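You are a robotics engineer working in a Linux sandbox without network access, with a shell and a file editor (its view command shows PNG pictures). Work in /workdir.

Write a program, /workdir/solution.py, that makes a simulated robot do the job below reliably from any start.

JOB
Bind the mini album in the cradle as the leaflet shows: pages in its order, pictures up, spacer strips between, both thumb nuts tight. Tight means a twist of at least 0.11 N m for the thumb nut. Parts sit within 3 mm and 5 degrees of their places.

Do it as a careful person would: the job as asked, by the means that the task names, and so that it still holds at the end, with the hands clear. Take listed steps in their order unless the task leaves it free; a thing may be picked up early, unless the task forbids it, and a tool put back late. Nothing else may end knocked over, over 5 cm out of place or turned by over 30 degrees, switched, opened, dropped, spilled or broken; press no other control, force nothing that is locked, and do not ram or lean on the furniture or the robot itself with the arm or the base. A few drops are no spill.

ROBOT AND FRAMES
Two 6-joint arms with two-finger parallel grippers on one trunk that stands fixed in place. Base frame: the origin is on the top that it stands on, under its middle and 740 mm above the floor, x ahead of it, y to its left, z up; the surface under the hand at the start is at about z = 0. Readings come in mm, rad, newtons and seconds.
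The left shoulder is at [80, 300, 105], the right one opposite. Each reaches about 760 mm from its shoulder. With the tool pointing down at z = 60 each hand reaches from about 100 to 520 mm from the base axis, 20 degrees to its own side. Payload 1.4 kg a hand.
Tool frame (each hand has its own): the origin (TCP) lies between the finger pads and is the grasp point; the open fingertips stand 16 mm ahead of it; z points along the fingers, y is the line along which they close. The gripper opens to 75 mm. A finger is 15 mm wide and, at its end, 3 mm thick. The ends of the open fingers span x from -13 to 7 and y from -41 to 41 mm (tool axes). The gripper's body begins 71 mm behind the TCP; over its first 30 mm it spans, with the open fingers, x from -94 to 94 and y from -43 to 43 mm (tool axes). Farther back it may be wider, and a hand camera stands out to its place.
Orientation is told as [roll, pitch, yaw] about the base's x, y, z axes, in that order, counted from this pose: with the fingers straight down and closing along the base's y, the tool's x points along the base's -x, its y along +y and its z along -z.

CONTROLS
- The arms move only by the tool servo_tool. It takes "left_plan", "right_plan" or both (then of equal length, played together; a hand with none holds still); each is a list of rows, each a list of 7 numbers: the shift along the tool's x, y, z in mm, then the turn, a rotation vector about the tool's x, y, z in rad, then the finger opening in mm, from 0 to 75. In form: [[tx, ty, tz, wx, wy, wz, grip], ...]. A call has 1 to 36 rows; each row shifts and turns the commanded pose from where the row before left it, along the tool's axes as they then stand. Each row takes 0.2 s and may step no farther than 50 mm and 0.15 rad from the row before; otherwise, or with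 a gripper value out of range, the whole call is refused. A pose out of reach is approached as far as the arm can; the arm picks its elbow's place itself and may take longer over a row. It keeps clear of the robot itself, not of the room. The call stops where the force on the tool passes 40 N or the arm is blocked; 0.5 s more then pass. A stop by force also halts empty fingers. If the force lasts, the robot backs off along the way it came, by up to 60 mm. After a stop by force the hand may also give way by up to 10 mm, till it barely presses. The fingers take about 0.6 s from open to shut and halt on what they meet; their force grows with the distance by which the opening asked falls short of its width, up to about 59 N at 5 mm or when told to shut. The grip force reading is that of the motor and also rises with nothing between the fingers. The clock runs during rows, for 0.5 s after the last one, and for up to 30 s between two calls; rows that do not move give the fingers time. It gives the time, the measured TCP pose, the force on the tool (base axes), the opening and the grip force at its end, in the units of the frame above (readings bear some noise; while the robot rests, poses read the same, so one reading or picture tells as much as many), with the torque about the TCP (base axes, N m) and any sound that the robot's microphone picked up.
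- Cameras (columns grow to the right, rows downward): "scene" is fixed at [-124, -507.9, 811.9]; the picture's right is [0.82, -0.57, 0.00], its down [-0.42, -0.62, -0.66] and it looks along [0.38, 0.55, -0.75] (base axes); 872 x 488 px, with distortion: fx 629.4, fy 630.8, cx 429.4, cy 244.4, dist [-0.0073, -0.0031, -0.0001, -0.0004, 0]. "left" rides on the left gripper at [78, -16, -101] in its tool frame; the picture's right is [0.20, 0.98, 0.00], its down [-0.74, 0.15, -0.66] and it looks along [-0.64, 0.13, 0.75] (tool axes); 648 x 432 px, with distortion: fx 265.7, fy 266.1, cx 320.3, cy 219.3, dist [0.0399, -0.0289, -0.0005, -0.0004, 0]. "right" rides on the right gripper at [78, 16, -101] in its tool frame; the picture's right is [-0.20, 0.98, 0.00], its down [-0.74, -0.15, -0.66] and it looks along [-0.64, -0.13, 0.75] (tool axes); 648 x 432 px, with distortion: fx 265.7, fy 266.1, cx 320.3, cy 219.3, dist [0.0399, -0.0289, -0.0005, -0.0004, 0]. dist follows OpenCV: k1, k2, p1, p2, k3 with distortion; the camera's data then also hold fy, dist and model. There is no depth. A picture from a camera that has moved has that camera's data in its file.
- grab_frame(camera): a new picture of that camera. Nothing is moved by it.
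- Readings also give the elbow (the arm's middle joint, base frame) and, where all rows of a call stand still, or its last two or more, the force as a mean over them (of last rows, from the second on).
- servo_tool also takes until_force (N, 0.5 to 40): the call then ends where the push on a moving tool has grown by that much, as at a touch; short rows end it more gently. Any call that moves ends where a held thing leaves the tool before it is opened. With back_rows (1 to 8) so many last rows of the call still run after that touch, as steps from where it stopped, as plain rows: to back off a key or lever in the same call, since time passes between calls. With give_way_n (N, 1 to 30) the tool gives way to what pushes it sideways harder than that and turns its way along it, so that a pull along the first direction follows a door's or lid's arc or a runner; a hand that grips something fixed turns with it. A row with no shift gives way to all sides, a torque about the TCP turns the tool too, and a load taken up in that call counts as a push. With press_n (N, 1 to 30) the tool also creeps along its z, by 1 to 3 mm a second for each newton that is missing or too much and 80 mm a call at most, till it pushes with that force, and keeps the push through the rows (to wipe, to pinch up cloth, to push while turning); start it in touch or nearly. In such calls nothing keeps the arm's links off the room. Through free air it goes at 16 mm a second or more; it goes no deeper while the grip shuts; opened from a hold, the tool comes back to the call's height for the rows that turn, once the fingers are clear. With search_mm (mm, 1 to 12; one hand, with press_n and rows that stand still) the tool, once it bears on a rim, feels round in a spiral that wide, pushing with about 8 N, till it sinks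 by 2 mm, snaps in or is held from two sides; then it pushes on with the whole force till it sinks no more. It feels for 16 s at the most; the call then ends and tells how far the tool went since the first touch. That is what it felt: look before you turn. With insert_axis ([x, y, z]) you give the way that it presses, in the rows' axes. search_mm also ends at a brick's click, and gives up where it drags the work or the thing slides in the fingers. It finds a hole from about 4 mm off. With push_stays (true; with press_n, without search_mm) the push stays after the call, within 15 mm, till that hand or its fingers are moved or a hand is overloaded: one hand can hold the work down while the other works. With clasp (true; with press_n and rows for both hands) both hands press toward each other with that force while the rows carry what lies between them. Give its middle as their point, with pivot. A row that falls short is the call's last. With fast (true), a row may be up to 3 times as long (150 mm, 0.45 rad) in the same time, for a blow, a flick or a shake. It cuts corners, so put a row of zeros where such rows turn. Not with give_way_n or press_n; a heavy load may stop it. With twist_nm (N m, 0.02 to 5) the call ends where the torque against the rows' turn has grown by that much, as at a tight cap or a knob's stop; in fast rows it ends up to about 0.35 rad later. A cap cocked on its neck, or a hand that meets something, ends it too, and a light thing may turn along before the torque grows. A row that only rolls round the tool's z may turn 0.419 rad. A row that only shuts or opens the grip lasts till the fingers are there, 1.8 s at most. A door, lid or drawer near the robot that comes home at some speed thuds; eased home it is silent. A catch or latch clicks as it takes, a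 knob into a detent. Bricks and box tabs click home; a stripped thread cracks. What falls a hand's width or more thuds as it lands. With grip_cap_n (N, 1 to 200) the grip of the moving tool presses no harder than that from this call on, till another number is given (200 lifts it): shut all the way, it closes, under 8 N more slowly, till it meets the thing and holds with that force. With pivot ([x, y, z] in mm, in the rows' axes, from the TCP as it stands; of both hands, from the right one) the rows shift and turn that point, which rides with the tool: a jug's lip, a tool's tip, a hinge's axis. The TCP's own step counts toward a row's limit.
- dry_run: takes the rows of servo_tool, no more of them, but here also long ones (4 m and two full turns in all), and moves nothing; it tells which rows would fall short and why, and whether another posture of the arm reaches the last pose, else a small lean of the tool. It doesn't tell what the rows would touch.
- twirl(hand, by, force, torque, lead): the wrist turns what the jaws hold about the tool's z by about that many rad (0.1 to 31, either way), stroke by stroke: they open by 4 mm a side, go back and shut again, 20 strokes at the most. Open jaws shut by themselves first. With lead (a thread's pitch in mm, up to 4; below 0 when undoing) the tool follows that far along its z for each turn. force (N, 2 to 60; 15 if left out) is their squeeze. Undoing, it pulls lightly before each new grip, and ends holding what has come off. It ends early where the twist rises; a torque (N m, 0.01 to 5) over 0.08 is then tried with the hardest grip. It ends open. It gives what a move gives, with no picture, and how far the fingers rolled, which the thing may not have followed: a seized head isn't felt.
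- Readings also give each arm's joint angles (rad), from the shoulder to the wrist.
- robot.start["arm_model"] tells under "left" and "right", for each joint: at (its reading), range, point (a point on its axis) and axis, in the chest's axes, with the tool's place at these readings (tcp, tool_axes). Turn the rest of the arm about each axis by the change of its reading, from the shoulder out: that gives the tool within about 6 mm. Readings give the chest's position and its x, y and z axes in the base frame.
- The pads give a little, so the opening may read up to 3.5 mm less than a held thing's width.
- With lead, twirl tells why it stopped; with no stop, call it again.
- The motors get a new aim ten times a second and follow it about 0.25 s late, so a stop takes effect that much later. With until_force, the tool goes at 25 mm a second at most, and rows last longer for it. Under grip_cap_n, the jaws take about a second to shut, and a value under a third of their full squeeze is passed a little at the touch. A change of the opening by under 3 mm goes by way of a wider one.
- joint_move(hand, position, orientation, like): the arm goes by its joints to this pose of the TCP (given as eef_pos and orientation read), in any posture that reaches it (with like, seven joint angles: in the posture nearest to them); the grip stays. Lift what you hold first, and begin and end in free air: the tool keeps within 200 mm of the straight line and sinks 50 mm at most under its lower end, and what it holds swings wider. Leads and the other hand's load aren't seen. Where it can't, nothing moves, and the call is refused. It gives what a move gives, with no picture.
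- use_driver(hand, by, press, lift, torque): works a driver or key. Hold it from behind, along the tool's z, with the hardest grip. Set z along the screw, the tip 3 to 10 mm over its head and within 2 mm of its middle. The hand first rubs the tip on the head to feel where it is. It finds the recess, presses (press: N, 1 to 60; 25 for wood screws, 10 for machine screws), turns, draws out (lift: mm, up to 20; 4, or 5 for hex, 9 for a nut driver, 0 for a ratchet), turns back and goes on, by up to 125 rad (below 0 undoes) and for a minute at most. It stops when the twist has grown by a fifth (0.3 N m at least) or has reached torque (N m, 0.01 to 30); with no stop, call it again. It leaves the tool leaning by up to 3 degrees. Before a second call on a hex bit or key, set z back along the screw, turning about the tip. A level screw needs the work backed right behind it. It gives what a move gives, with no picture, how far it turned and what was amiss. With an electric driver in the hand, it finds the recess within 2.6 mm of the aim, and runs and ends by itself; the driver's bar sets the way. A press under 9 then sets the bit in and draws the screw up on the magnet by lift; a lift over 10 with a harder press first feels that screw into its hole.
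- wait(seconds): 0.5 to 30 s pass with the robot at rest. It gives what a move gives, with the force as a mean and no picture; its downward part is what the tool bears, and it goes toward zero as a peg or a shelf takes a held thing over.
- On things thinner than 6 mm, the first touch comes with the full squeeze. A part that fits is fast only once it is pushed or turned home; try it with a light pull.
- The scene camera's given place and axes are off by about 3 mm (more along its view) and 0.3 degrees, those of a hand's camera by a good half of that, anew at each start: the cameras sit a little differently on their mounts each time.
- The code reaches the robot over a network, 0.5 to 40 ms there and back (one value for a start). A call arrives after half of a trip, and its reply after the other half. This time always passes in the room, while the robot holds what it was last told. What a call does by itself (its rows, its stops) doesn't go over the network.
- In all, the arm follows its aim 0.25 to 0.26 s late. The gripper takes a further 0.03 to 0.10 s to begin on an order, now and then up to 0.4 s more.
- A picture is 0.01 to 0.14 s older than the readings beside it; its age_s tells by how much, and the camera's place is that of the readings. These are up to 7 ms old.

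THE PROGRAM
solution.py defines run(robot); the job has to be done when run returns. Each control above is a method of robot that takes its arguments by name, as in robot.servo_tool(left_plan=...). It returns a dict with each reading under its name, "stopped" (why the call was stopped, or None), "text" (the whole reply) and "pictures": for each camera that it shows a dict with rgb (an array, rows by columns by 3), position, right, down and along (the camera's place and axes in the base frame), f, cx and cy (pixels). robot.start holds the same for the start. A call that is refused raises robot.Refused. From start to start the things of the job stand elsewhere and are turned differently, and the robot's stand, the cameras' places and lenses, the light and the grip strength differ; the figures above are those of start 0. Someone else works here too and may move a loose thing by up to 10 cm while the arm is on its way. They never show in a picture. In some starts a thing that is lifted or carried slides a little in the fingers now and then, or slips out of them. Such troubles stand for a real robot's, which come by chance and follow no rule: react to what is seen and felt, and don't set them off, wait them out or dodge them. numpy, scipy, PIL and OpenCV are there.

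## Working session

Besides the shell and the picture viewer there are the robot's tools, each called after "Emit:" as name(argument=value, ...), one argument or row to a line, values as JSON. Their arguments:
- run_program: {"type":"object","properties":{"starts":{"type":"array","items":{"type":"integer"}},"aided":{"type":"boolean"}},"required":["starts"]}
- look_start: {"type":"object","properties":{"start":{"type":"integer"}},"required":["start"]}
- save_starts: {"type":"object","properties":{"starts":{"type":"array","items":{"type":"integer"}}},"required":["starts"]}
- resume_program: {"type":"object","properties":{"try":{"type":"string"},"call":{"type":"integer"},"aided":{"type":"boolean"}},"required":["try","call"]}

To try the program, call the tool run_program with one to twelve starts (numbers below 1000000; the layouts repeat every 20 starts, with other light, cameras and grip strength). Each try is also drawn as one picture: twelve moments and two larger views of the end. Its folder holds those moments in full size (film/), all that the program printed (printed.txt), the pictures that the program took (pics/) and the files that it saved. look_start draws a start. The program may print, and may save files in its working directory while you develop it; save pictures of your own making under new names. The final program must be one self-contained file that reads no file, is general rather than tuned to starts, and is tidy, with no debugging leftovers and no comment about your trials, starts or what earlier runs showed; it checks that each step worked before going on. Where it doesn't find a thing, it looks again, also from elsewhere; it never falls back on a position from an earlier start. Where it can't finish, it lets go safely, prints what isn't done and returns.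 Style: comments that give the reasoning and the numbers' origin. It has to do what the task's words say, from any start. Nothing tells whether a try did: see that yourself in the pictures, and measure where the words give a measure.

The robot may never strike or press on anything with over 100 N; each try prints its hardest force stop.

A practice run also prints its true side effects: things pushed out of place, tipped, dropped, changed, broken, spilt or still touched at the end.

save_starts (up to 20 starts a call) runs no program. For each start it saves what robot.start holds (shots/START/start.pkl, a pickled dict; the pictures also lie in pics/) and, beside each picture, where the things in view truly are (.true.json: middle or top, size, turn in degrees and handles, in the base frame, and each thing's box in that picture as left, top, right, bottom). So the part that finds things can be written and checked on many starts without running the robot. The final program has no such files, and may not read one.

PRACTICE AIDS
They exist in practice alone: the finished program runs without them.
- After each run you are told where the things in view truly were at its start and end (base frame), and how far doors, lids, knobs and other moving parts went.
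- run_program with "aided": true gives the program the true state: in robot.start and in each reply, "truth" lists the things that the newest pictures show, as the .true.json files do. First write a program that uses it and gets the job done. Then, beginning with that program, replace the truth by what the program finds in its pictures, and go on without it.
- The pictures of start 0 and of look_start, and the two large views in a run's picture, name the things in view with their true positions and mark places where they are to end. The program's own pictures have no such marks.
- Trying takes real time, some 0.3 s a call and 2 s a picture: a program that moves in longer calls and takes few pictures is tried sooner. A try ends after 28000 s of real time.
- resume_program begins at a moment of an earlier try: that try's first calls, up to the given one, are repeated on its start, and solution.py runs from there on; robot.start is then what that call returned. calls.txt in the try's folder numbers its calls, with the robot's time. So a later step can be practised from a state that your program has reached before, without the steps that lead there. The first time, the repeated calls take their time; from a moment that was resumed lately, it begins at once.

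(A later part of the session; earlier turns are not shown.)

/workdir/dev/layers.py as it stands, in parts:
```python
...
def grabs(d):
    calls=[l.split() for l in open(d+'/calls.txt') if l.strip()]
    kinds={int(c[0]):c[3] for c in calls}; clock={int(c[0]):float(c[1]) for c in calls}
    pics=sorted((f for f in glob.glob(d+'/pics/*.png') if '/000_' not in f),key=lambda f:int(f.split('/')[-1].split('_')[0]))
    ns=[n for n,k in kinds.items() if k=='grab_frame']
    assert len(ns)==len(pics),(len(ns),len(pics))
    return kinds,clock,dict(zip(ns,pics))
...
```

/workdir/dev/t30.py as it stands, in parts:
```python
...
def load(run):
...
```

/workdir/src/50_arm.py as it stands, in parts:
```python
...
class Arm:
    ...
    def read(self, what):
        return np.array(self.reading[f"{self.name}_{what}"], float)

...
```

Emit:
run_program(
  starts=[212,213,214,215,216,217,218,219,220,221,222,223],
)

```text
start 212: the program ran to its end; ended at 836 s after 639 calls; force stops 0; side effects: none; picture: runs/061_start212/film.png
truly, at the start (base frame, mm): binding cradle middle [240.0, 9.0, 23.0], turned 165.0 degrees; post cover middle [225.0, -295.0, 42.0], turned -90.0 degrees; spacer strip middle [182.0, -145.0, 22.0], turned -89.0 degrees; album page middle [335.0, 181.0, 23.0], turned -87.0 degrees; spacer strip middle [236.0, -145.0, 22.0], turned -92.0 degrees; album page middle [225.0, 331.0, 23.0], turned -89.0 degrees; spacer strip middle [290.0, -145.0, 22.0], turned -90.0 degrees; album page middle [335.0, 331.0, 23.0], turned -91.0 degrees; spacer strip middle [344.0, -145.0, 22.0], turned -88.0 degrees; album page middle [225.0, 181.0, 23.0], turned -93.0 degrees; spacer strip middle [398.0, -145.0, 22.0], turned -91.0 degrees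; patterned cover middle [335.0, -295.0, 22.0], turned -92.0 degrees; thumb nut middle [360.0, 55.0, 14.0], turned 90.0 degrees; thumb nut middle [360.0, -15.0, 14.0], turned 90.0 degrees; drying rest middle [280.0, 335.0, 14.0], turned -90.0 degrees; drying rest middle [280.0, -295.0, 14.0], turned -90.0 degrees
truly, at the end (base frame, mm): binding cradle middle [240.0, 9.0, 23.0], turned 165.0 degrees; post cover middle [241.0, 9.0, 54.0], turned -16.0 degrees; album page middle [246.0, 7.0, 42.0], turned -16.0 degrees; album page middle [245.0, 8.0, 48.0], turned -16.0 degrees; album page middle [245.0, 8.0, 55.0], turned -15.0 degrees; album page middle [245.0, 7.0, 61.0], turned -16.0 degrees; patterned cover middle [241.0, 8.0, 66.0], turned -16.0 degrees; thumb nut middle [279.0, 18.0, 74.0], turned 143.0 degrees; thumb nut middle [212.0, 36.0, 74.0], turned 81.0 degrees; drying rest middle [280.0, 335.0, 14.0], turned -90.0 degrees; drying rest middle [280.0, -295.0, 14.0], turned -90.0 degrees; drying rest middle [280.0, 185.0, 14.0], turned -90.0 degrees; drying rest middle [290.0, -145.0, 14.0], turned -90.0 degrees; napkin middle [208.0, -732.0, 23.0], its own corners [[228.0, -704.0, 2.0], [259.0, -773.0, 20.0], [283.0, -785.0, 47.0], [115.0, -799.0, 0.0]], 27% lying open; project board middle [290.0, 20.0, 4.0], turned -90.0 degrees; pen pot middle [595.0, -535.0, 49.0], turned 90.0 degrees
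Trouble: the thumb nut is no longer where it was.
Trouble: the fingers met something beside the thumb nut.
The album is bound and both nuts are tight.

start 213: the program ran to its end; ended at 822 s after 654 calls; force stops 0; side effects: none; picture: runs/061_start213/film.png
truly, at the start (base frame, mm): binding cradle middle [266.0, 68.0, 23.0], turned -67.0 degrees; post cover middle [275.0, -245.0, 42.0], turned -90.0 degrees; spacer strip middle [232.0, -95.0, 22.0], turned -89.0 degrees; album page middle [385.0, 231.0, 23.0], turned -87.0 degrees; spacer strip middle [286.0, -95.0, 22.0], turned -92.0 degrees; album page middle [275.0, 381.0, 23.0], turned -89.0 degrees; spacer strip middle [340.0, -95.0, 22.0], turned -90.0 degrees; album page middle [385.0, 381.0, 23.0], turned -91.0 degrees; spacer strip middle [394.0, -95.0, 22.0], turned -88.0 degrees; album page middle [275.0, 231.0, 23.0], turned -93.0 degrees; spacer strip middle [448.0, -95.0, 22.0], turned -91.0 degrees; patterned cover middle [385.0, -245.0, 22.0], turned -92.0 degrees; thumb nut middle [410.0, 105.0, 14.0], turned 90.0 degrees; thumb nut middle [421.0, 45.0, 14.0], turned -172.0 degrees; drying rest middle [330.0, 235.0, 14.0], turned -90.0 degrees; drying rest middle [330.0, -245.0, 14.0], turned -90.0 degrees
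truly, at the end (base frame, mm): binding cradle middle [266.0, 68.0, 23.0], turned -67.0 degrees; post cover middle [266.0, 67.0, 54.0], turned -67.0 degrees; album page middle [268.0, 63.0, 42.0], turned -67.0 degrees; album page middle [268.0, 63.0, 48.0], turned -67.0 degrees; album page middle [268.0, 64.0, 55.0], turned -67.0 degrees; album page middle [267.0, 63.0, 61.0], turned -67.0 degrees; patterned cover middle [266.0, 67.0, 66.0], turned -67.0 degrees; thumb nut middle [297.0, 43.0, 74.0], turned 79.0 degrees; thumb nut middle [270.0, 107.0, 74.0], turned -177.0 degrees; drying rest middle [330.0, 385.0, 14.0], turned -90.0 degrees; drying rest middle [330.0, -245.0, 14.0], turned -90.0 degrees; drying rest middle [330.0, 235.0, 14.0], turned -90.0 degrees; drying rest middle [340.0, -95.0, 14.0], turned -90.0 degrees; napkin middle [258.0, -682.0, 23.0], its own corners [[278.0, -654.0, 2.0], [309.0, -723.0, 20.0], [333.0, -735.0, 47.0], [165.0, -749.0, 0.0]], 27% lying open; project board middle [340.0, 70.0, 4.0], turned -90.0 degrees; napkin middle [43.0, -669.0, 21.0], its own corners [[53.0, -625.0, 0.0], [96.0, -715.0, 7.0], [-23.0, -782.0, 0.0], [-70.0, -616.0, 0.0]], 35% lying open
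The album is bound and both nuts are tight.

start 214: the program ran to its end; ended at 772 s after 626 calls; force stops 0; side effects: none; picture: runs/061_start214/film.png
truly, at the start (base frame, mm): binding cradle middle [230.0, 20.0, 23.0], turned -90.0 degrees; post cover middle [225.0, -295.0, 42.0], turned -90.0 degrees; spacer strip middle [182.0, -145.0, 22.0], turned -89.0 degrees; album page middle [335.0, 181.0, 23.0], turned -87.0 degrees; spacer strip middle [236.0, -145.0, 22.0], turned -92.0 degrees; album page middle [225.0, 331.0, 23.0], turned -89.0 degrees; spacer strip middle [290.0, -145.0, 22.0], turned -90.0 degrees; album page middle [335.0, 331.0, 23.0], turned -91.0 degrees; spacer strip middle [344.0, -145.0, 22.0], turned -88.0 degrees; album page middle [225.0, 181.0, 23.0], turned -93.0 degrees; spacer strip middle [398.0, -145.0, 22.0], turned -91.0 degrees; patterned cover middle [335.0, -295.0, 22.0], turned -92.0 degrees; thumb nut middle [360.0, 55.0, 14.0], turned 90.0 degrees; thumb nut middle [342.0, -3.0, 14.0], turned -89.0 degrees; drying rest middle [280.0, -295.0, 14.0], turned -90.0 degrees; drying rest middle [280.0, 335.0, 14.0], turned -90.0 degrees
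truly, at the end (base frame, mm): binding cradle middle [230.0, 20.0, 23.0], turned -90.0 degrees; post cover middle [230.0, 20.0, 54.0], turned -90.0 degrees; album page middle [230.0, 15.0, 42.0], turned -90.0 degrees; album page middle [230.0, 14.0, 48.0], turned -90.0 degrees; album page middle [230.0, 15.0, 55.0], turned -91.0 degrees; album page middle [230.0, 15.0, 61.0], turned -91.0 degrees; patterned cover middle [230.0, 19.0, 66.0], turned -91.0 degrees; thumb nut middle [249.0, 55.0, 74.0], turned 74.0 degrees; thumb nut middle [248.0, -15.0, 74.0], turned -125.0 degrees; drying rest middle [280.0, 335.0, 14.0], turned -90.0 degrees; drying rest middle [280.0, -295.0, 14.0], turned -90.0 degrees; drying rest middle [280.0, 185.0, 14.0], turned -90.0 degrees; drying rest middle [290.0, -145.0, 14.0], turned -90.0 degrees; napkin middle [208.0, -732.0, 23.0], its own corners [[228.0, -704.0, 2.0], [259.0, -773.0, 20.0], [283.0, -785.0, 47.0], [115.0, -799.0, 0.0]], 27% lying open; project board middle [290.0, 20.0, 4.0], turned -90.0 degrees; pen pot middle [595.0, -535.0, 49.0], turned 90.0 degrees
Trouble: the thumb nut is no longer where it was.
The album is bound and both nuts are tight.

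start 215: the program ran to its end; ended at 801 s after 663 calls; force stops 0; side effects: none; picture: runs/061_start215/film.png
truly, at the start (base frame, mm): binding cradle middle [234.0, 51.0, 23.0], turned 12.0 degrees; post cover middle [225.0, -245.0, 42.0], turned -90.0 degrees; spacer strip middle [182.0, -95.0, 22.0], turned -89.0 degrees; album page middle [335.0, 231.0, 23.0], turned -87.0 degrees; spacer strip middle [236.0, -95.0, 22.0], turned -92.0 degrees; album page middle [225.0, 381.0, 23.0], turned -89.0 degrees; spacer strip middle [290.0, -95.0, 22.0], turned -90.0 degrees; album page middle [335.0, 381.0, 23.0], turned -91.0 degrees; spacer strip middle [344.0, -95.0, 22.0], turned -88.0 degrees; album page middle [225.0, 231.0, 23.0], turned -93.0 degrees; spacer strip middle [398.0, -95.0, 22.0], turned -91.0 degrees; patterned cover middle [335.0, -245.0, 22.0], turned -92.0 degrees; thumb nut middle [360.0, 105.0, 14.0], turned 90.0 degrees; thumb nut middle [360.0, 35.0, 14.0], turned 90.0 degrees; drying rest middle [280.0, 235.0, 14.0], turned -90.0 degrees; drying rest middle [280.0, -245.0, 14.0], turned -90.0 degrees
truly, at the end (base frame, mm): binding cradle middle [234.0, 51.0, 23.0], turned 12.0 degrees; post cover middle [235.0, 51.0, 54.0], turned -168.0 degrees; spacer strip middle [238.0, 32.0, 56.0], turned -168.0 degrees; album page middle [230.0, 49.0, 42.0], turned -167.0 degrees; spacer strip middle [239.0, 32.0, 37.0], turned -168.0 degrees; album page middle [230.0, 49.0, 48.0], turned -167.0 degrees; spacer strip middle [239.0, 32.0, 43.0], turned -167.0 degrees; album page middle [230.0, 49.0, 55.0], turned -167.0 degrees; spacer strip middle [239.0, 32.0, 50.0], turned -167.0 degrees; album page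 middle [230.0, 49.0, 61.0], turned -168.0 degrees; spacer strip middle [239.0, 32.0, 63.0], turned -168.0 degrees; patterned cover middle [235.0, 50.0, 66.0], turned -168.0 degrees; thumb nut middle [273.0, 40.0, 73.0], turned 63.0 degrees; thumb nut middle [204.0, 25.0, 73.0], turned 69.0 degrees; drying rest middle [280.0, 385.0, 14.0], turned -90.0 degrees; drying rest middle [280.0, -245.0, 14.0], turned -90.0 degrees
The album is bound and both nuts are tight.

start 216: the program ran to its end; ended at 751 s after 618 calls; force stops 0; side effects: none; picture: runs/061_start216/film.png
truly, at the start (base frame, mm): binding cradle middle [230.0, 20.0, 23.0], turned -90.0 degrees; post cover middle [225.0, -295.0, 42.0], turned -90.0 degrees; spacer strip middle [182.0, -145.0, 22.0], turned -89.0 degrees; album page middle [335.0, 181.0, 23.0], turned -87.0 degrees; spacer strip middle [236.0, -145.0, 22.0], turned -92.0 degrees; album page middle [225.0, 331.0, 23.0], turned -89.0 degrees; spacer strip middle [290.0, -145.0, 22.0], turned -90.0 degrees; album page middle [335.0, 331.0, 23.0], turned -91.0 degrees; spacer strip middle [344.0, -145.0, 22.0], turned -88.0 degrees; album page middle [225.0, 181.0, 23.0], turned -93.0 degrees; spacer strip middle [398.0, -145.0, 22.0], turned -91.0 degrees; patterned cover middle [335.0, -295.0, 22.0], turned -92.0 degrees; thumb nut middle [360.0, 55.0, 14.0], turned 90.0 degrees; thumb nut middle [360.0, -15.0, 14.0], turned 90.0 degrees; drying rest middle [280.0, 335.0, 14.0], turned -90.0 degrees; drying rest middle [280.0, -295.0, 14.0], turned -90.0 degrees
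truly, at the end (base frame, mm): binding cradle middle [230.0, 20.0, 23.0], turned -90.0 degrees; post cover middle [230.0, 20.0, 54.0], turned -90.0 degrees; spacer strip middle [250.0, 20.0, 56.0], turned -90.0 degrees; album page middle [231.0, 15.0, 42.0], turned -90.0 degrees; spacer strip middle [250.0, 19.0, 50.0], turned -90.0 degrees; album page middle [231.0, 15.0, 48.0], turned -90.0 degrees; spacer strip middle [250.0, 20.0, 43.0], turned -90.0 degrees; album page middle [231.0, 16.0, 55.0], turned -90.0 degrees; spacer strip middle [249.0, 20.0, 37.0], turned -90.0 degrees; album page middle [230.0, 15.0, 61.0], turned -91.0 degrees; patterned cover middle [230.0, 20.0, 66.0], turned -90.0 degrees; thumb nut middle [249.0, -15.0, 74.0], turned 70.0 degrees; thumb nut middle [249.0, 55.0, 74.0], turned 75.0 degrees; drying rest middle [280.0, 335.0, 14.0], turned -90.0 degrees; drying rest middle [280.0, -295.0, 14.0], turned -90.0 degrees; drying rest middle [280.0, 185.0, 14.0], turned -90.0 degrees
The album is bound and both nuts are tight.

start 217: the program ran to its end; ended at 783 s after 654 calls; force stops 0; side effects: none; picture: runs/061_start217/film.png
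truly, at the start (base frame, mm): binding cradle middle [230.0, 20.0, 23.0], turned -90.0 degrees; post cover middle [225.0, -295.0, 42.0], turned -90.0 degrees; spacer strip middle [182.0, -145.0, 22.0], turned -89.0 degrees; album page middle [335.0, 181.0, 23.0], turned -87.0 degrees; spacer strip middle [236.0, -145.0, 22.0], turned -92.0 degrees; album page middle [225.0, 331.0, 23.0], turned -89.0 degrees; spacer strip middle [290.0, -145.0, 22.0], turned -90.0 degrees; album page middle [335.0, 331.0, 23.0], turned -91.0 degrees; spacer strip middle [344.0, -145.0, 22.0], turned -88.0 degrees; album page middle [225.0, 181.0, 23.0], turned -93.0 degrees; spacer strip middle [398.0, -145.0, 22.0], turned -91.0 degrees; patterned cover middle [335.0, -295.0, 22.0], turned -92.0 degrees; thumb nut middle [368.0, 65.0, 14.0], turned -97.0 degrees; thumb nut middle [372.0, 3.0, 14.0], turned -136.0 degrees; drying rest middle [280.0, 335.0, 14.0], turned -90.0 degrees; drying rest middle [280.0, -295.0, 14.0], turned -90.0 degrees
truly, at the end (base frame, mm): binding cradle middle [230.0, 20.0, 23.0], turned -90.0 degrees; post cover middle [230.0, 20.0, 54.0], turned -90.0 degrees; album page middle [230.0, 15.0, 42.0], turned -91.0 degrees; spacer strip middle [249.0, 20.0, 37.0], turned -91.0 degrees; album page middle [230.0, 15.0, 48.0], turned -91.0 degrees; spacer strip middle [249.0, 20.0, 50.0], turned -91.0 degrees; album page middle [230.0, 15.0, 55.0], turned -91.0 degrees; spacer strip middle [249.0, 20.0, 43.0], turned -91.0 degrees; album page middle [229.0, 15.0, 61.0], turned -91.0 degrees; patterned cover middle [230.0, 20.0, 66.0], turned -92.0 degrees; thumb nut middle [249.0, 55.0, 74.0], turned -125.0 degrees; thumb nut middle [248.0, -15.0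, 74.0], turned -124.0 degrees; drying rest middle [280.0, 335.0, 14.0], turned -90.0 degrees; drying rest middle [280.0, -295.0, 14.0], turned -90.0 degrees; drying rest middle [280.0, 185.0, 14.0], turned -90.0 degrees; drying rest middle [290.0, -145.0, 14.0], turned -90.0 degrees
The album is bound and both nuts are tight.

start 218: the program ran to its end; ended at 759 s after 613 calls; force stops 0; side effects: none; picture: runs/061_start218/film.png
truly, at the start (base frame, mm): binding cradle middle [230.0, 20.0, 23.0], turned -90.0 degrees; post cover middle [225.0, -295.0, 42.0], turned -90.0 degrees; spacer strip middle [182.0, -145.0, 22.0], turned -89.0 degrees; album page middle [335.0, 181.0, 23.0], turned -87.0 degrees; spacer strip middle [236.0, -145.0, 22.0], turned -92.0 degrees; album page middle [225.0, 331.0, 23.0], turned -89.0 degrees; spacer strip middle [290.0, -145.0, 22.0], turned -90.0 degrees; album page middle [335.0, 331.0, 23.0], turned -91.0 degrees; spacer strip middle [344.0, -145.0, 22.0], turned -88.0 degrees; album page middle [225.0, 181.0, 23.0], turned -93.0 degrees; spacer strip middle [398.0, -145.0, 22.0], turned -91.0 degrees; patterned cover middle [335.0, -295.0, 22.0], turned -92.0 degrees; thumb nut middle [360.0, 55.0, 14.0], turned 90.0 degrees; thumb nut middle [360.0, -15.0, 14.0], turned 90.0 degrees; drying rest middle [280.0, -295.0, 14.0], turned -90.0 degrees; drying rest middle [280.0, 335.0, 14.0], turned -90.0 degrees
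truly, at the end (base frame, mm): binding cradle middle [230.0, 20.0, 23.0], turned -90.0 degrees; post cover middle [230.0, 21.0, 54.0], turned -90.0 degrees; album page middle [230.0, 16.0, 42.0], turned -91.0 degrees; album page middle [230.0, 16.0, 48.0], turned -91.0 degrees; album page middle [230.0, 16.0, 55.0], turned -91.0 degrees; album page middle [230.0, 17.0, 61.0], turned -91.0 degrees; patterned cover middle [230.0, 21.0, 66.0], turned -91.0 degrees; thumb nut middle [249.0, 55.0, 74.0], turned 68.0 degrees; thumb nut middle [249.0, -15.0, 74.0], turned 103.0 degrees; drying rest middle [280.0, 335.0, 14.0], turned -90.0 degrees; drying rest middle [280.0, -295.0, 14.0], turned -90.0 degrees; drying rest middle [280.0, 185.0, 14.0], turned -90.0 degrees; drying rest middle [290.0, -145.0, 14.0], turned -90.0 degrees; napkin middle [208.0, -732.0, 23.0], its own corners [[228.0, -704.0, 2.0], [259.0, -773.0, 20.0], [283.0, -785.0, 47.0], [115.0, -799.0, 0.0]], 27% lying open; project board middle [290.0, 20.0, 4.0], turned -90.0 degrees; pen pot middle [595.0, -535.0, 49.0], turned 90.0 degrees
The album is bound and both nuts are tight.

start 219: the program ran to its end; ended at 768 s after 611 calls; force stops 0; side effects: none; picture: runs/061_start219/film.png
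truly, at the start (base frame, mm): binding cradle middle [228.0, 38.0, 23.0], turned -4.0 degrees; post cover middle [225.0, -295.0, 42.0], turned -90.0 degrees; spacer strip middle [182.0, -145.0, 22.0], turned -89.0 degrees; album page middle [335.0, 181.0, 23.0], turned -87.0 degrees; spacer strip middle [236.0, -145.0, 22.0], turned -92.0 degrees; album page middle [225.0, 331.0, 23.0], turned -89.0 degrees; spacer strip middle [290.0, -145.0, 22.0], turned -90.0 degrees; album page middle [335.0, 331.0, 23.0], turned -91.0 degrees; spacer strip middle [344.0, -145.0, 22.0], turned -88.0 degrees; album page middle [225.0, 181.0, 23.0], turned -93.0 degrees; spacer strip middle [398.0, -145.0, 22.0], turned -91.0 degrees; patterned cover middle [335.0, -295.0, 22.0], turned -92.0 degrees; thumb nut middle [345.0, 71.0, 14.0], turned 131.0 degrees; thumb nut middle [360.0, -15.0, 14.0], turned 90.0 degrees; drying rest middle [280.0, -295.0, 14.0], turned -90.0 degrees; drying rest middle [280.0, 335.0, 14.0], turned -90.0 degrees
truly, at the end (base frame, mm): binding cradle middle [228.0, 38.0, 23.0], turned -4.0 degrees; post cover middle [229.0, 38.0, 54.0], turned -4.0 degrees; album page middle [233.0, 38.0, 42.0], turned -5.0 degrees; album page middle [232.0, 38.0, 48.0], turned -4.0 degrees; album page middle [233.0, 37.0, 55.0], turned -5.0 degrees; spacer strip middle [229.0, 57.0, 37.0], turned 176.0 degrees; album page middle [233.0, 37.0, 61.0], turned -5.0 degrees; spacer strip middle [229.0, 57.0, 50.0], turned -4.0 degrees; patterned cover middle [229.0, 38.0, 66.0], turned -4.0 degrees; thumb nut middle [195.0, 60.0, 73.0], turned 100.0 degrees; thumb nut middle [265.0, 54.0, 73.0], turned 70.0 degrees; drying rest middle [280.0, 335.0, 14.0],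 turned -90.0 degrees; drying rest middle [280.0, -295.0, 14.0], turned -90.0 degrees; drying rest middle [280.0, 185.0, 14.0], turned -90.0 degrees; drying rest middle [290.0, -145.0, 14.0], turned -90.0 degrees; napkin middle [208.0, -732.0, 23.0], its own corners [[228.0, -704.0, 2.0], [259.0, -773.0, 20.0], [283.0, -785.0, 47.0], [115.0, -799.0, 0.0]], 27% lying open
The album is bound and both nuts are tight.

start 220: the program ran to its end; ended at 748 s after 593 calls; force stops 0; side effects: none; picture: runs/061_start220/film.png
truly, at the start (base frame, mm): binding cradle middle [230.0, 20.0, 23.0], turned -90.0 degrees; post cover middle [225.0, -295.0, 42.0], turned -90.0 degrees; spacer strip middle [182.0, -145.0, 22.0], turned -89.0 degrees; album page middle [335.0, 181.0, 23.0], turned -87.0 degrees; spacer strip middle [236.0, -145.0, 22.0], turned -92.0 degrees; album page middle [225.0, 331.0, 23.0], turned -89.0 degrees; spacer strip middle [290.0, -145.0, 22.0], turned -90.0 degrees; album page middle [335.0, 331.0, 23.0], turned -91.0 degrees; spacer strip middle [344.0, -145.0, 22.0], turned -88.0 degrees; album page middle [225.0, 181.0, 23.0], turned -93.0 degrees; spacer strip middle [398.0, -145.0, 22.0], turned -91.0 degrees; patterned cover middle [335.0, -295.0, 22.0], turned -92.0 degrees; thumb nut middle [360.0, 55.0, 14.0], turned 90.0 degrees; thumb nut middle [351.0, -30.0, 14.0], turned -4.0 degrees; drying rest middle [280.0, 335.0, 14.0], turned -90.0 degrees; drying rest middle [280.0, -295.0, 14.0], turned -90.0 degrees
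truly, at the end (base frame, mm): binding cradle middle [230.0, 20.0, 23.0], turned -90.0 degrees; post cover middle [230.0, 20.0, 54.0], turned -90.0 degrees; album page middle [230.0, 17.0, 42.0], turned -90.0 degrees; album page middle [230.0, 16.0, 48.0], turned -90.0 degrees; album page middle [231.0, 17.0, 55.0], turned -90.0 degrees; album page middle [230.0, 16.0, 61.0], turned -90.0 degrees; patterned cover middle [231.0, 21.0, 66.0], turned -90.0 degrees; thumb nut middle [249.0, 55.0, 74.0], turned 80.0 degrees; thumb nut middle [249.0, -15.0, 74.0], turned 20.0 degrees; drying rest middle [280.0, 335.0, 14.0], turned -90.0 degrees; drying rest middle [280.0, -295.0, 14.0], turned -90.0 degrees; drying rest middle [280.0, 185.0, 14.0], turned -90.0 degrees; drying rest middle [290.0, -145.0, 14.0], turned -90.0 degrees; napkin middle [208.0, -732.0, 23.0], its own corners [[228.0, -704.0, 2.0], [259.0, -773.0, 20.0], [283.0, -785.0, 47.0], [115.0, -799.0, 0.0]], 27% lying open; project board middle [290.0, 20.0, 4.0], turned -90.0 degrees; pen pot middle [595.0, -535.0, 49.0], turned 90.0 degrees
The album is bound and both nuts are tight.

start 221: the program ran to its end; ended at 794 s after 656 calls; force stops 0; side effects: none; picture: runs/061_start221/film.png
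truly, at the start (base frame, mm): binding cradle middle [248.0, 68.0, 23.0], turned 171.0 degrees; post cover middle [225.0, -245.0, 42.0], turned -90.0 degrees; spacer strip middle [182.0, -95.0, 22.0], turned -89.0 degrees; album page middle [335.0, 231.0, 23.0], turned -87.0 degrees; spacer strip middle [236.0, -95.0, 22.0], turned -92.0 degrees; album page middle [225.0, 381.0, 23.0], turned -89.0 degrees; spacer strip middle [290.0, -95.0, 22.0], turned -90.0 degrees; album page middle [335.0, 381.0, 23.0], turned -91.0 degrees; spacer strip middle [344.0, -95.0, 22.0], turned -88.0 degrees; album page middle [225.0, 231.0, 23.0], turned -93.0 degrees; spacer strip middle [398.0, -95.0, 22.0], turned -91.0 degrees; patterned cover middle [335.0, -245.0, 22.0], turned -92.0 degrees; thumb nut middle [360.0, 105.0, 14.0], turned 90.0 degrees; thumb nut middle [360.0, 35.0, 14.0], turned 90.0 degrees; drying rest middle [280.0, -245.0, 14.0], turned -90.0 degrees; drying rest middle [280.0, 235.0, 14.0], turned -90.0 degrees
truly, at the end (base frame, mm): binding cradle middle [248.0, 68.0, 23.0], turned 171.0 degrees; post cover middle [248.0, 68.0, 54.0], turned -9.0 degrees; album page middle [253.0, 67.0, 42.0], turned -8.0 degrees; album page middle [253.0, 67.0, 48.0], turned -9.0 degrees; album page middle [253.0, 67.0, 55.0], turned -9.0 degrees; album page middle [253.0, 67.0, 61.0], turned -9.0 degrees; patterned cover middle [249.0, 67.0, 66.0], turned -9.0 degrees; thumb nut middle [286.0, 81.0, 74.0], turned 66.0 degrees; thumb nut middle [217.0, 92.0, 74.0], turned 80.0 degrees; drying rest middle [280.0, 385.0, 14.0], turned -90.0 degrees; drying rest middle [280.0, -245.0, 14.0], turned -90.0 degrees; drying rest middle [280.0, 235.0, 14.0], turned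 -90.0 degrees; drying rest middle [290.0, -95.0, 14.0], turned -90.0 degrees; napkin middle [208.0, -682.0, 23.0], its own corners [[228.0, -654.0, 2.0], [259.0, -723.0, 20.0], [283.0, -735.0, 47.0], [115.0, -749.0, 0.0]], 27% lying open; project board middle [290.0, 70.0, 4.0], turned -90.0 degrees; pen pot middle [595.0, -485.0, 49.0], turned 90.0 degrees
The album is bound and both nuts are tight.

start 222: the program ran to its end; ended at 743 s after 606 calls; force stops 0; side effects: none; picture: runs/061_start222/film.png
truly, at the start (base frame, mm): binding cradle middle [230.0, -80.0, 23.0], turned -90.0 degrees; post cover middle [225.0, -395.0, 42.0], turned -90.0 degrees; spacer strip middle [182.0, -245.0, 22.0], turned -89.0 degrees; album page middle [335.0, 81.0, 23.0], turned -87.0 degrees; spacer strip middle [236.0, -245.0, 22.0], turned -92.0 degrees; album page middle [225.0, 231.0, 23.0], turned -89.0 degrees; spacer strip middle [290.0, -245.0, 22.0], turned -90.0 degrees; album page middle [335.0, 231.0, 23.0], turned -91.0 degrees; spacer strip middle [344.0, -245.0, 22.0], turned -88.0 degrees; album page middle [225.0, 81.0, 23.0], turned -93.0 degrees; spacer strip middle [398.0, -245.0, 22.0], turned -91.0 degrees; patterned cover middle [335.0, -395.0, 22.0], turned -92.0 degrees; thumb nut middle [351.0, -28.0, 14.0], turned 14.0 degrees; thumb nut middle [367.0, -130.0, 14.0], turned -36.0 degrees; drying rest middle [290.0, -245.0, 14.0], turned -90.0 degrees; drying rest middle [280.0, 235.0, 14.0], turned -90.0 degrees
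truly, at the end (base frame, mm): binding cradle middle [230.0, -80.0, 23.0], turned -90.0 degrees; post cover middle [230.0, -80.0, 54.0], turned -90.0 degrees; spacer strip middle [249.0, -79.0, 56.0], turned -90.0 degrees; album page middle [230.0, -85.0, 42.0], turned -90.0 degrees; spacer strip middle [249.0, -80.0, 43.0], turned -89.0 degrees; album page middle [230.0, -85.0, 48.0], turned -89.0 degrees; spacer strip middle [249.0, -80.0, 37.0], turned 90.0 degrees; album page middle [230.0, -85.0, 55.0], turned -90.0 degrees; spacer strip middle [249.0, -80.0, 50.0], turned -90.0 degrees; album page middle [230.0, -85.0, 61.0], turned -90.0 degrees; spacer strip middle [249.0, -80.0, 63.0], turned -90.0 degrees; patterned cover middle [230.0, -80.0, 66.0], turned -90.0 degrees; thumb nut middle [249.0, -115.0, 74.0], turned 18.0 degrees; thumb nut middle [248.0, -45.0, 74.0], turned -17.0 degrees; drying rest middle [280.0, -395.0, 14.0], turned -90.0 degrees; drying rest middle [290.0, -245.0, 14.0], turned -90.0 degrees
The album is bound and both nuts are tight.

start 223: the program ran to its end; ended at 771 s after 619 calls; force stops 0; side effects: none; picture: runs/061_start223/film.png
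truly, at the start (base frame, mm): binding cradle middle [280.0, 20.0, 23.0], turned -90.0 degrees; post cover middle [275.0, -295.0, 42.0], turned -90.0 degrees; spacer strip middle [232.0, -145.0, 22.0], turned -89.0 degrees; album page middle [385.0, 181.0, 23.0], turned -87.0 degrees; spacer strip middle [286.0, -145.0, 22.0], turned -92.0 degrees; album page middle [275.0, 331.0, 23.0], turned -89.0 degrees; spacer strip middle [340.0, -145.0, 22.0], turned -90.0 degrees; album page middle [385.0, 331.0, 23.0], turned -91.0 degrees; spacer strip middle [394.0, -145.0, 22.0], turned -88.0 degrees; album page middle [275.0, 181.0, 23.0], turned -93.0 degrees; spacer strip middle [448.0, -145.0, 22.0], turned -91.0 degrees; patterned cover middle [385.0, -295.0, 22.0], turned -92.0 degrees; thumb nut middle [410.0, 55.0, 14.0], turned 90.0 degrees; thumb nut middle [410.0, -15.0, 14.0], turned 90.0 degrees; drying rest middle [330.0, -295.0, 14.0], turned -90.0 degrees; drying rest middle [330.0, 335.0, 14.0], turned -90.0 degrees
truly, at the end (base frame, mm): binding cradle middle [280.0, 20.0, 23.0], turned -90.0 degrees; post cover middle [280.0, 21.0, 54.0], turned -90.0 degrees; spacer strip middle [300.0, 20.0, 56.0], turned -91.0 degrees; album page middle [281.0, 16.0, 42.0], turned -91.0 degrees; spacer strip middle [300.0, 20.0, 50.0], turned -91.0 degrees; album page middle [281.0, 16.0, 48.0], turned -91.0 degrees; album page middle [281.0, 16.0, 55.0], turned -91.0 degrees; spacer strip middle [300.0, 20.0, 43.0], turned 89.0 degrees; album page middle [280.0, 16.0, 61.0], turned -91.0 degrees; spacer strip middle [299.0, 20.0, 63.0], turned 89.0 degrees; patterned cover middle [281.0, 21.0, 66.0], turned -91.0 degrees; thumb nut middle [299.0, 56.0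, 73.0], turned 67.0 degrees; thumb nut middle [299.0, -14.0, 73.0], turned 99.0 degrees; drying rest middle [330.0, 335.0, 14.0], turned -90.0 degrees; drying rest middle [330.0, -295.0, 14.0], turned -90.0 degrees; drying rest middle [330.0, 185.0, 14.0], turned -90.0 degrees
The album is bound and both nuts are tight.
```

```bash
cd /workdir && export PYTHONPATH=$PYTHONPATH:/workdir/dev && cat dev/layers.py && python dev/layers.py 061 /tmp/l.png 212 213 214 215 216 217 218 219 220 221 222 223; ls runs/061_start212 runs/061_start212/film; ls runs/061_start212/pics | wc -l; cat runs/061_start212/printed.txt; grep -n -v -E "grab_frame|servo_tool" runs/061_start212/calls.txt | head -30; head -5 runs/061_start212/calls.txt | cut -c1-250
```

```text
"""python dev/layers.py RUN out.png start... : one row a try, one tile for each picture taken right after a part was let go."""
import sys,glob,json,cv2,numpy as np
from PIL import Image
def grabs(d):
    calls=[l.split() for l in open(d+'/calls.txt') if l.strip()]
    kinds={int(c[0]):c[3] for c in calls}; clock={int(c[0]):float(c[1]) for c in calls}
    pics=sorted((f for f in glob.glob(d+'/pics/*.png') if '/000_' not in f),key=lambda f:int(f.split('/')[-1].split('_')[0]))
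    ns=[n for n,k in kinds.items() if k=='grab_frame']
    assert len(ns)==len(pics),(len(ns),len(pics))
    return kinds,clock,dict(zip(ns,pics))
if __name__=='__main__':
    run,out,starts=sys.argv[1],sys.argv[2],sys.argv[3:]
    rows=[]; N=13; S=118
    for s in starts:
        kinds,clock,pics=grabs(f'/workdir/runs/{run}_start{s}')
        tiles=[]
        for n,f in pics.items():
            if n>25 and all(kinds.get(n-i)=='servo_tool' for i in(1,2,3)):
                j=json.load(open(f[:-3]+'json'))
                if not 195<j['position'][2]<232: continue
                im=np.array(Image.open(f).convert('RGB'))[::-1,::-1]
                t=cv2.resize(im[170:420,205:455],(S,S),interpolation=cv2.INTER_AREA)
                cv2.putText(t,str(n),(2,S-4),0,.35,(255,255,0),1)
                tiles.append(t)
        print(s,len(tiles))
        if len(tiles)>N: tiles=tiles[:N-1]+tiles[-1:]
        r=np.hstack(tiles+[np.zeros((S,S,3),np.uint8)]*(N-len(tiles))); cv2.putText(r,s,(2,14),0,.5,(0,255,0),2); rows.append(r)
    Image.fromarray(np.vstack(rows)).save(out)
212 29
213 34
214 16
215 18
216 35
217 21
218 17
219 16
220 22
221 19
222 18
223 18
runs/061_start212:
calls.txt
film
film.png
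pics
printed.txt
solution.py

runs/061_start212/film:
00_0s.png
01_44s.png
02_84s.png
03_112s.png
04_157s.png
05_196s.png
06_275s.png
07_340s.png
08_470s.png
09_584s.png
10_761s.png
11_836s.png
508
Trouble: the thumb nut is no longer where it was.
Trouble: the fingers met something beside the thumb nut.
The album is bound and both nuts are tight.
22:22 50.0 s dry_run
46:46 77.8 s dry_run
75:75 111.7 s dry_run
102:102 141.2 s dry_run
129:129 170.6 s dry_run
156:156 200.6 s dry_run
184:184 238.3 s dry_run
215:215 271.0 s dry_run
242:242 299.5 s dry_run
271:271 329.3 s dry_run
294:294 359.7 s dry_run
325:325 395.3 s dry_run
451:451 570.9 s dry_run
471:471 598.5 s dry_run
493:493 631.3 s dry_run
1 0.3 s grab_frame
2 0.9 s grab_frame
3 1.6 s grab_frame
4 5.7 s servo_tool
5 5.8 s grab_frame
```

View /tmp/l.png

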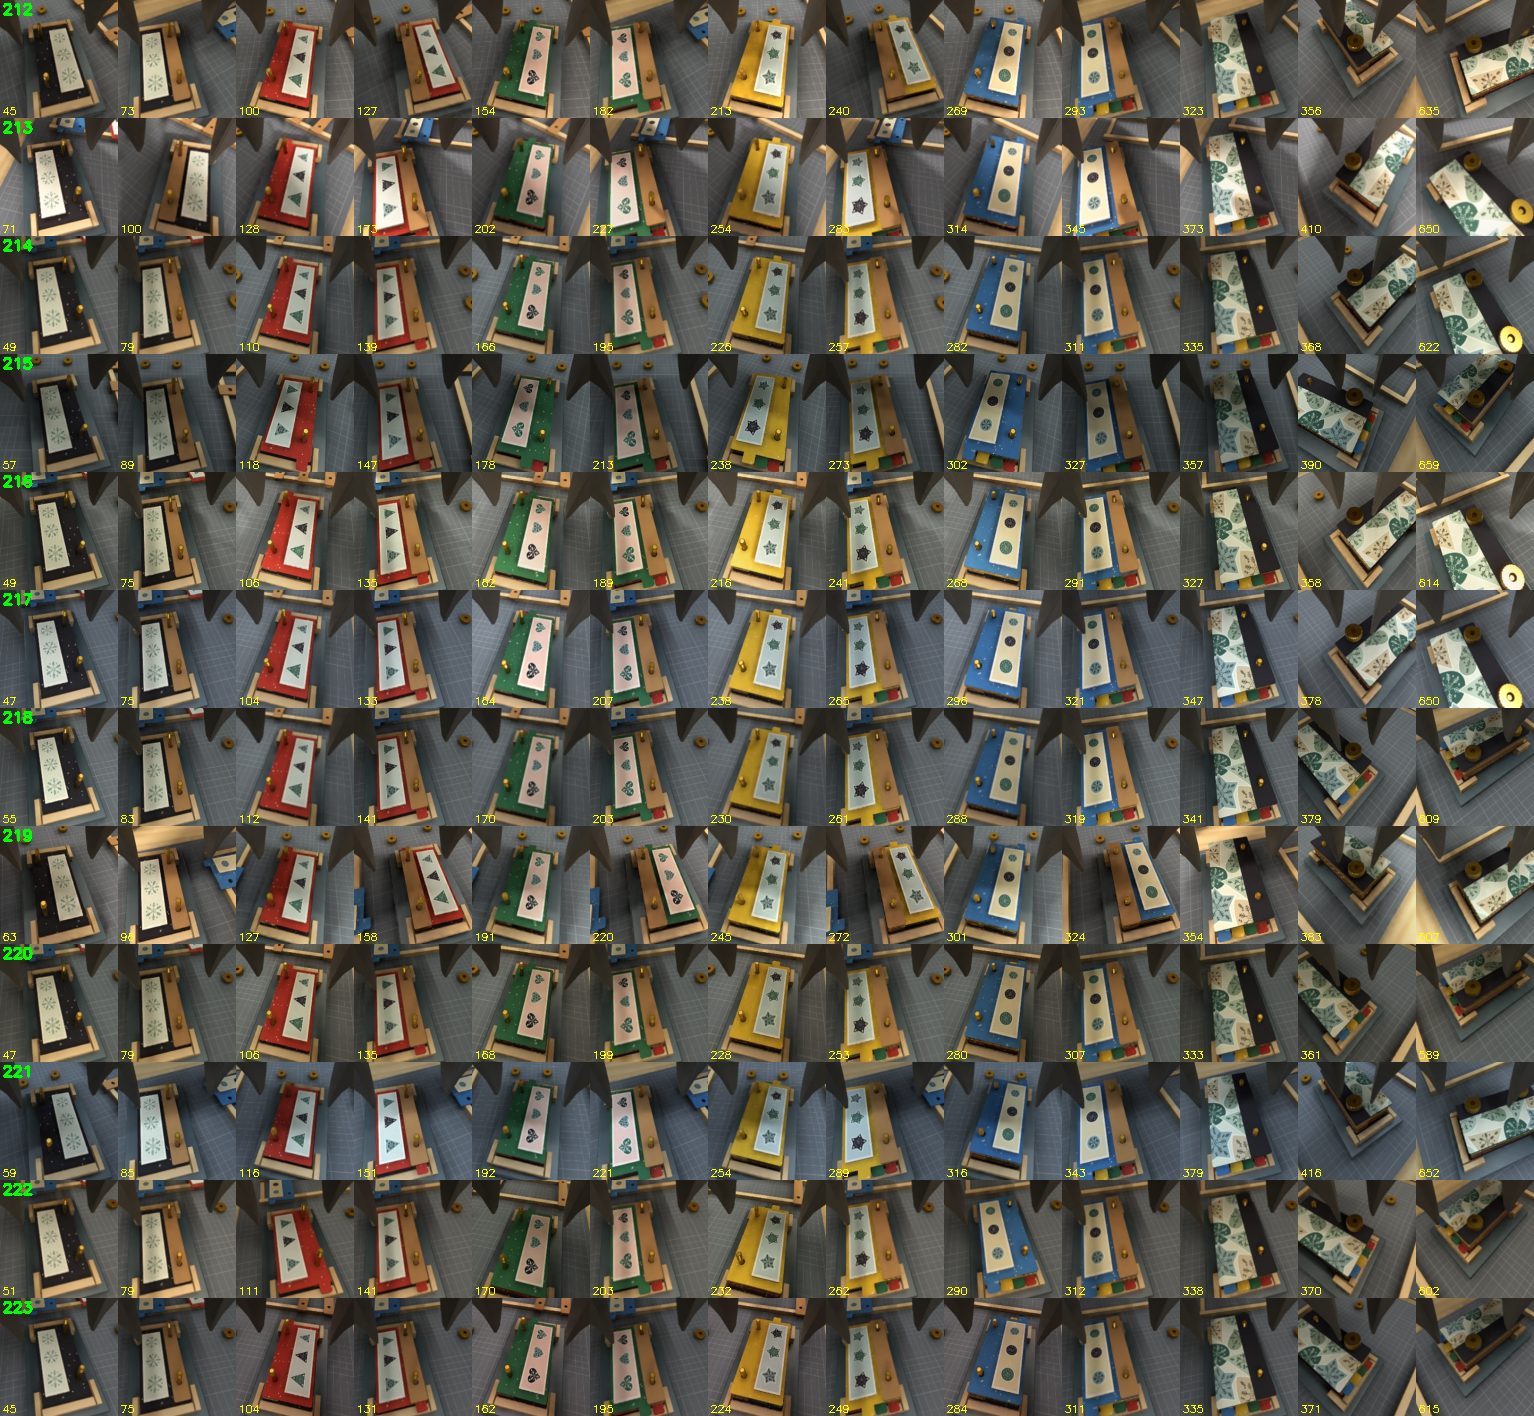

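```bash
cd /workdir && export PYTHONPATH=$PYTHONPATH:/workdir/dev && grep dry_run runs/061_start214/calls.txt | tail -4; python - <<'EOF'
from layers import *
kinds,clock,pics=grabs('/workdir/runs/061_start212')
T=[]
for n,f in pics.items():
    if 324<=n<=330 or 451<=n<=504:
        im=np.array(Image.open(f).convert('RGB'))[::-1,::-1]
        t=cv2.resize(im,(324,216),interpolation=cv2.INTER_AREA); cv2.putText(t,f'{n} {clock[n]:.0f}s '+f.split('_')[-1][:-4],(2,14),0,.5,(255,255,0),1); T.append(t)
while len(T)%5: T.append(T[0]*0)
Image.fromarray(np.vstack([np.hstack(T[i:i+5]) for i in range(0,len(T),5)])).save('/tmp/n.png')
EOF
```

```text
312 343.2 s dry_run
337 369.7 s dry_run
458 542.9 s dry_run
478 569.7 s dry_run
```

View /tmp/n.png

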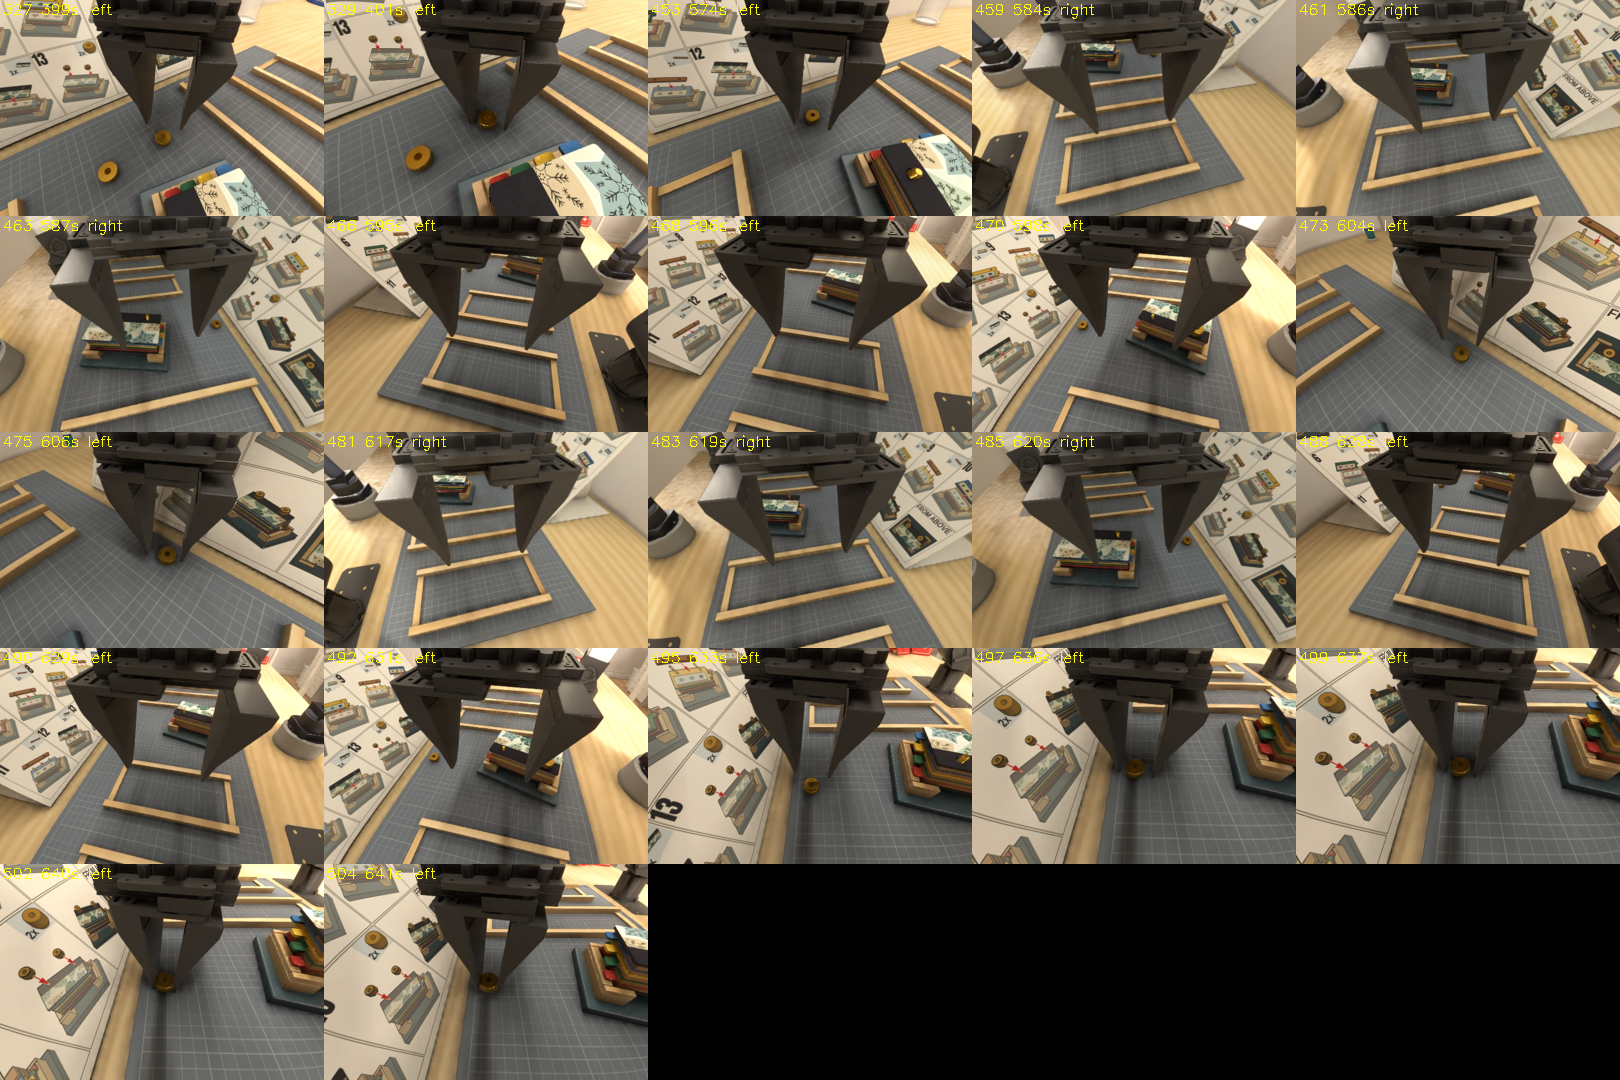

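```bash
cd /workdir && export PYTHONPATH=$PYTHONPATH:/workdir/dev && python - <<'EOF'
import json,glob
names=set()
for f in glob.glob('shots/*/pics/*.true.json'):
    d=json.load(open(f)); t=d['things'] if isinstance(d,dict) else d
    for x in t:
        if x['name'] not in names: names.add(x['name']); print(f,{k:v for k,v in x.items() if k!='box'} if x['name'] not in('album page','spacer strip','thumb nut','napkin') else x['name'])
EOF
python - <<'EOF'
from layers import *
kinds,clock,pics=grabs('/workdir/runs/061_start212')
for n in (473,475,495,497,499): print(n,pics[n],open(pics[n][:-3]+'json').read().replace('\n','').replace(' ','')[:330])
EOF
```

```text
shots/3/pics/000_scene.true.json {'name': 'binding cradle', 'centre': [280.0, 20.0, 23.0], 'size': [150.0, 100.0, 30.0], 'yaw': -90.0, 'tilt': 0, 'foot_top_z': [8.0, 38.0]}
shots/3/pics/000_scene.true.json {'name': 'post cover', 'centre': [275.0, -295.0, 42.0], 'size': [114.0, 60.0, 44.0], 'yaw': -90.0, 'tilt': 0, 'foot_top_z': [20.0, 64.0]}
shots/3/pics/000_scene.true.json spacer strip
shots/3/pics/000_scene.true.json album page
shots/3/pics/000_scene.true.json {'name': 'patterned cover', 'centre': [385.0, -295.0, 22.0], 'size': [114.0, 60.0, 3.0], 'yaw': -92.0, 'tilt': 0, 'foot_top_z': [20.0, 23.0]}
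shots/3/pics/000_scene.true.json thumb nut
shots/3/pics/000_scene.true.json {'name': 'drying rest', 'centre': [330.0, -295.0, 14.0], 'size': [98.0, 210.0, 12.0], 'yaw': -90.0, 'tilt': 0, 'foot_top_z': [8.0, 20.0]}
473 /workdir/runs/061_start212/pics/517_left.png {"position":[356.2,-32.7,167.5],"right":[-0.6057,0.7954,-0.0235],"down":[0.5788,0.4606,0.6728],"along":[0.546,0.394,-0.7394],"f":265.7,"cx":320.3,"cy":219.3,"fy":266.1,"dist":[0.0399,-0.0289,-0.0005,-0.0004,0],"model":"radial","age_s":0.022}
475 /workdir/runs/061_start212/pics/519_left.png {"position":[353.5,-32.9,140.3],"right":[-0.5999,0.8,-0.0134],"down":[0.5886,0.4527,0.6698],"along":[0.5418,0.3939,-0.7424],"f":265.7,"cx":320.3,"cy":219.3,"fy":266.1,"dist":[0.0399,-0.0289,-0.0005,-0.0004,0],"model":"radial","age_s":0.043}
495 /workdir/runs/061_start212/pics/540_left.png {"position":[417.4,94.1,169.3],"right":[0.9993,0.0107,0.0349],"down":[-0.0153,-0.7463,0.6653],"along":[0.0331,-0.6655,-0.7457],"f":265.7,"cx":320.3,"cy":219.3,"fy":266.1,"dist":[0.0399,-0.0289,-0.0005,-0.0004,0],"model":"radial","age_s":0.022}
497 /workdir/runs/061_start212/pics/542_left.png {"position":[418.0,94.0,131.9],"right":[0.9995,0.0122,0.0293],"down":[-0.0102,-0.7495,0.662],"along":[0.03,-0.6619,-0.749],"f":265.7,"cx":320.3,"cy":219.3,"fy":266.1,"dist":[0.0399,-0.0289,-0.0005,-0.0004,0],"model":"radial","age_s":0.024}
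499 /workdir/runs/061_start212/pics/544_left.png {"position":[418.2,94.1,129.4],"right":[0.9994,0.0164,0.0319],"down":[-0.0089,-0.7474,0.6644],"along":[0.0347,-0.6642,-0.7468],"f":265.7,"cx":320.3,"cy":219.3,"fy":266.1,"dist":[0.0399,-0.0289,-0.0005,-0.0004,0],"model":"radial","age_s":0.025}
```

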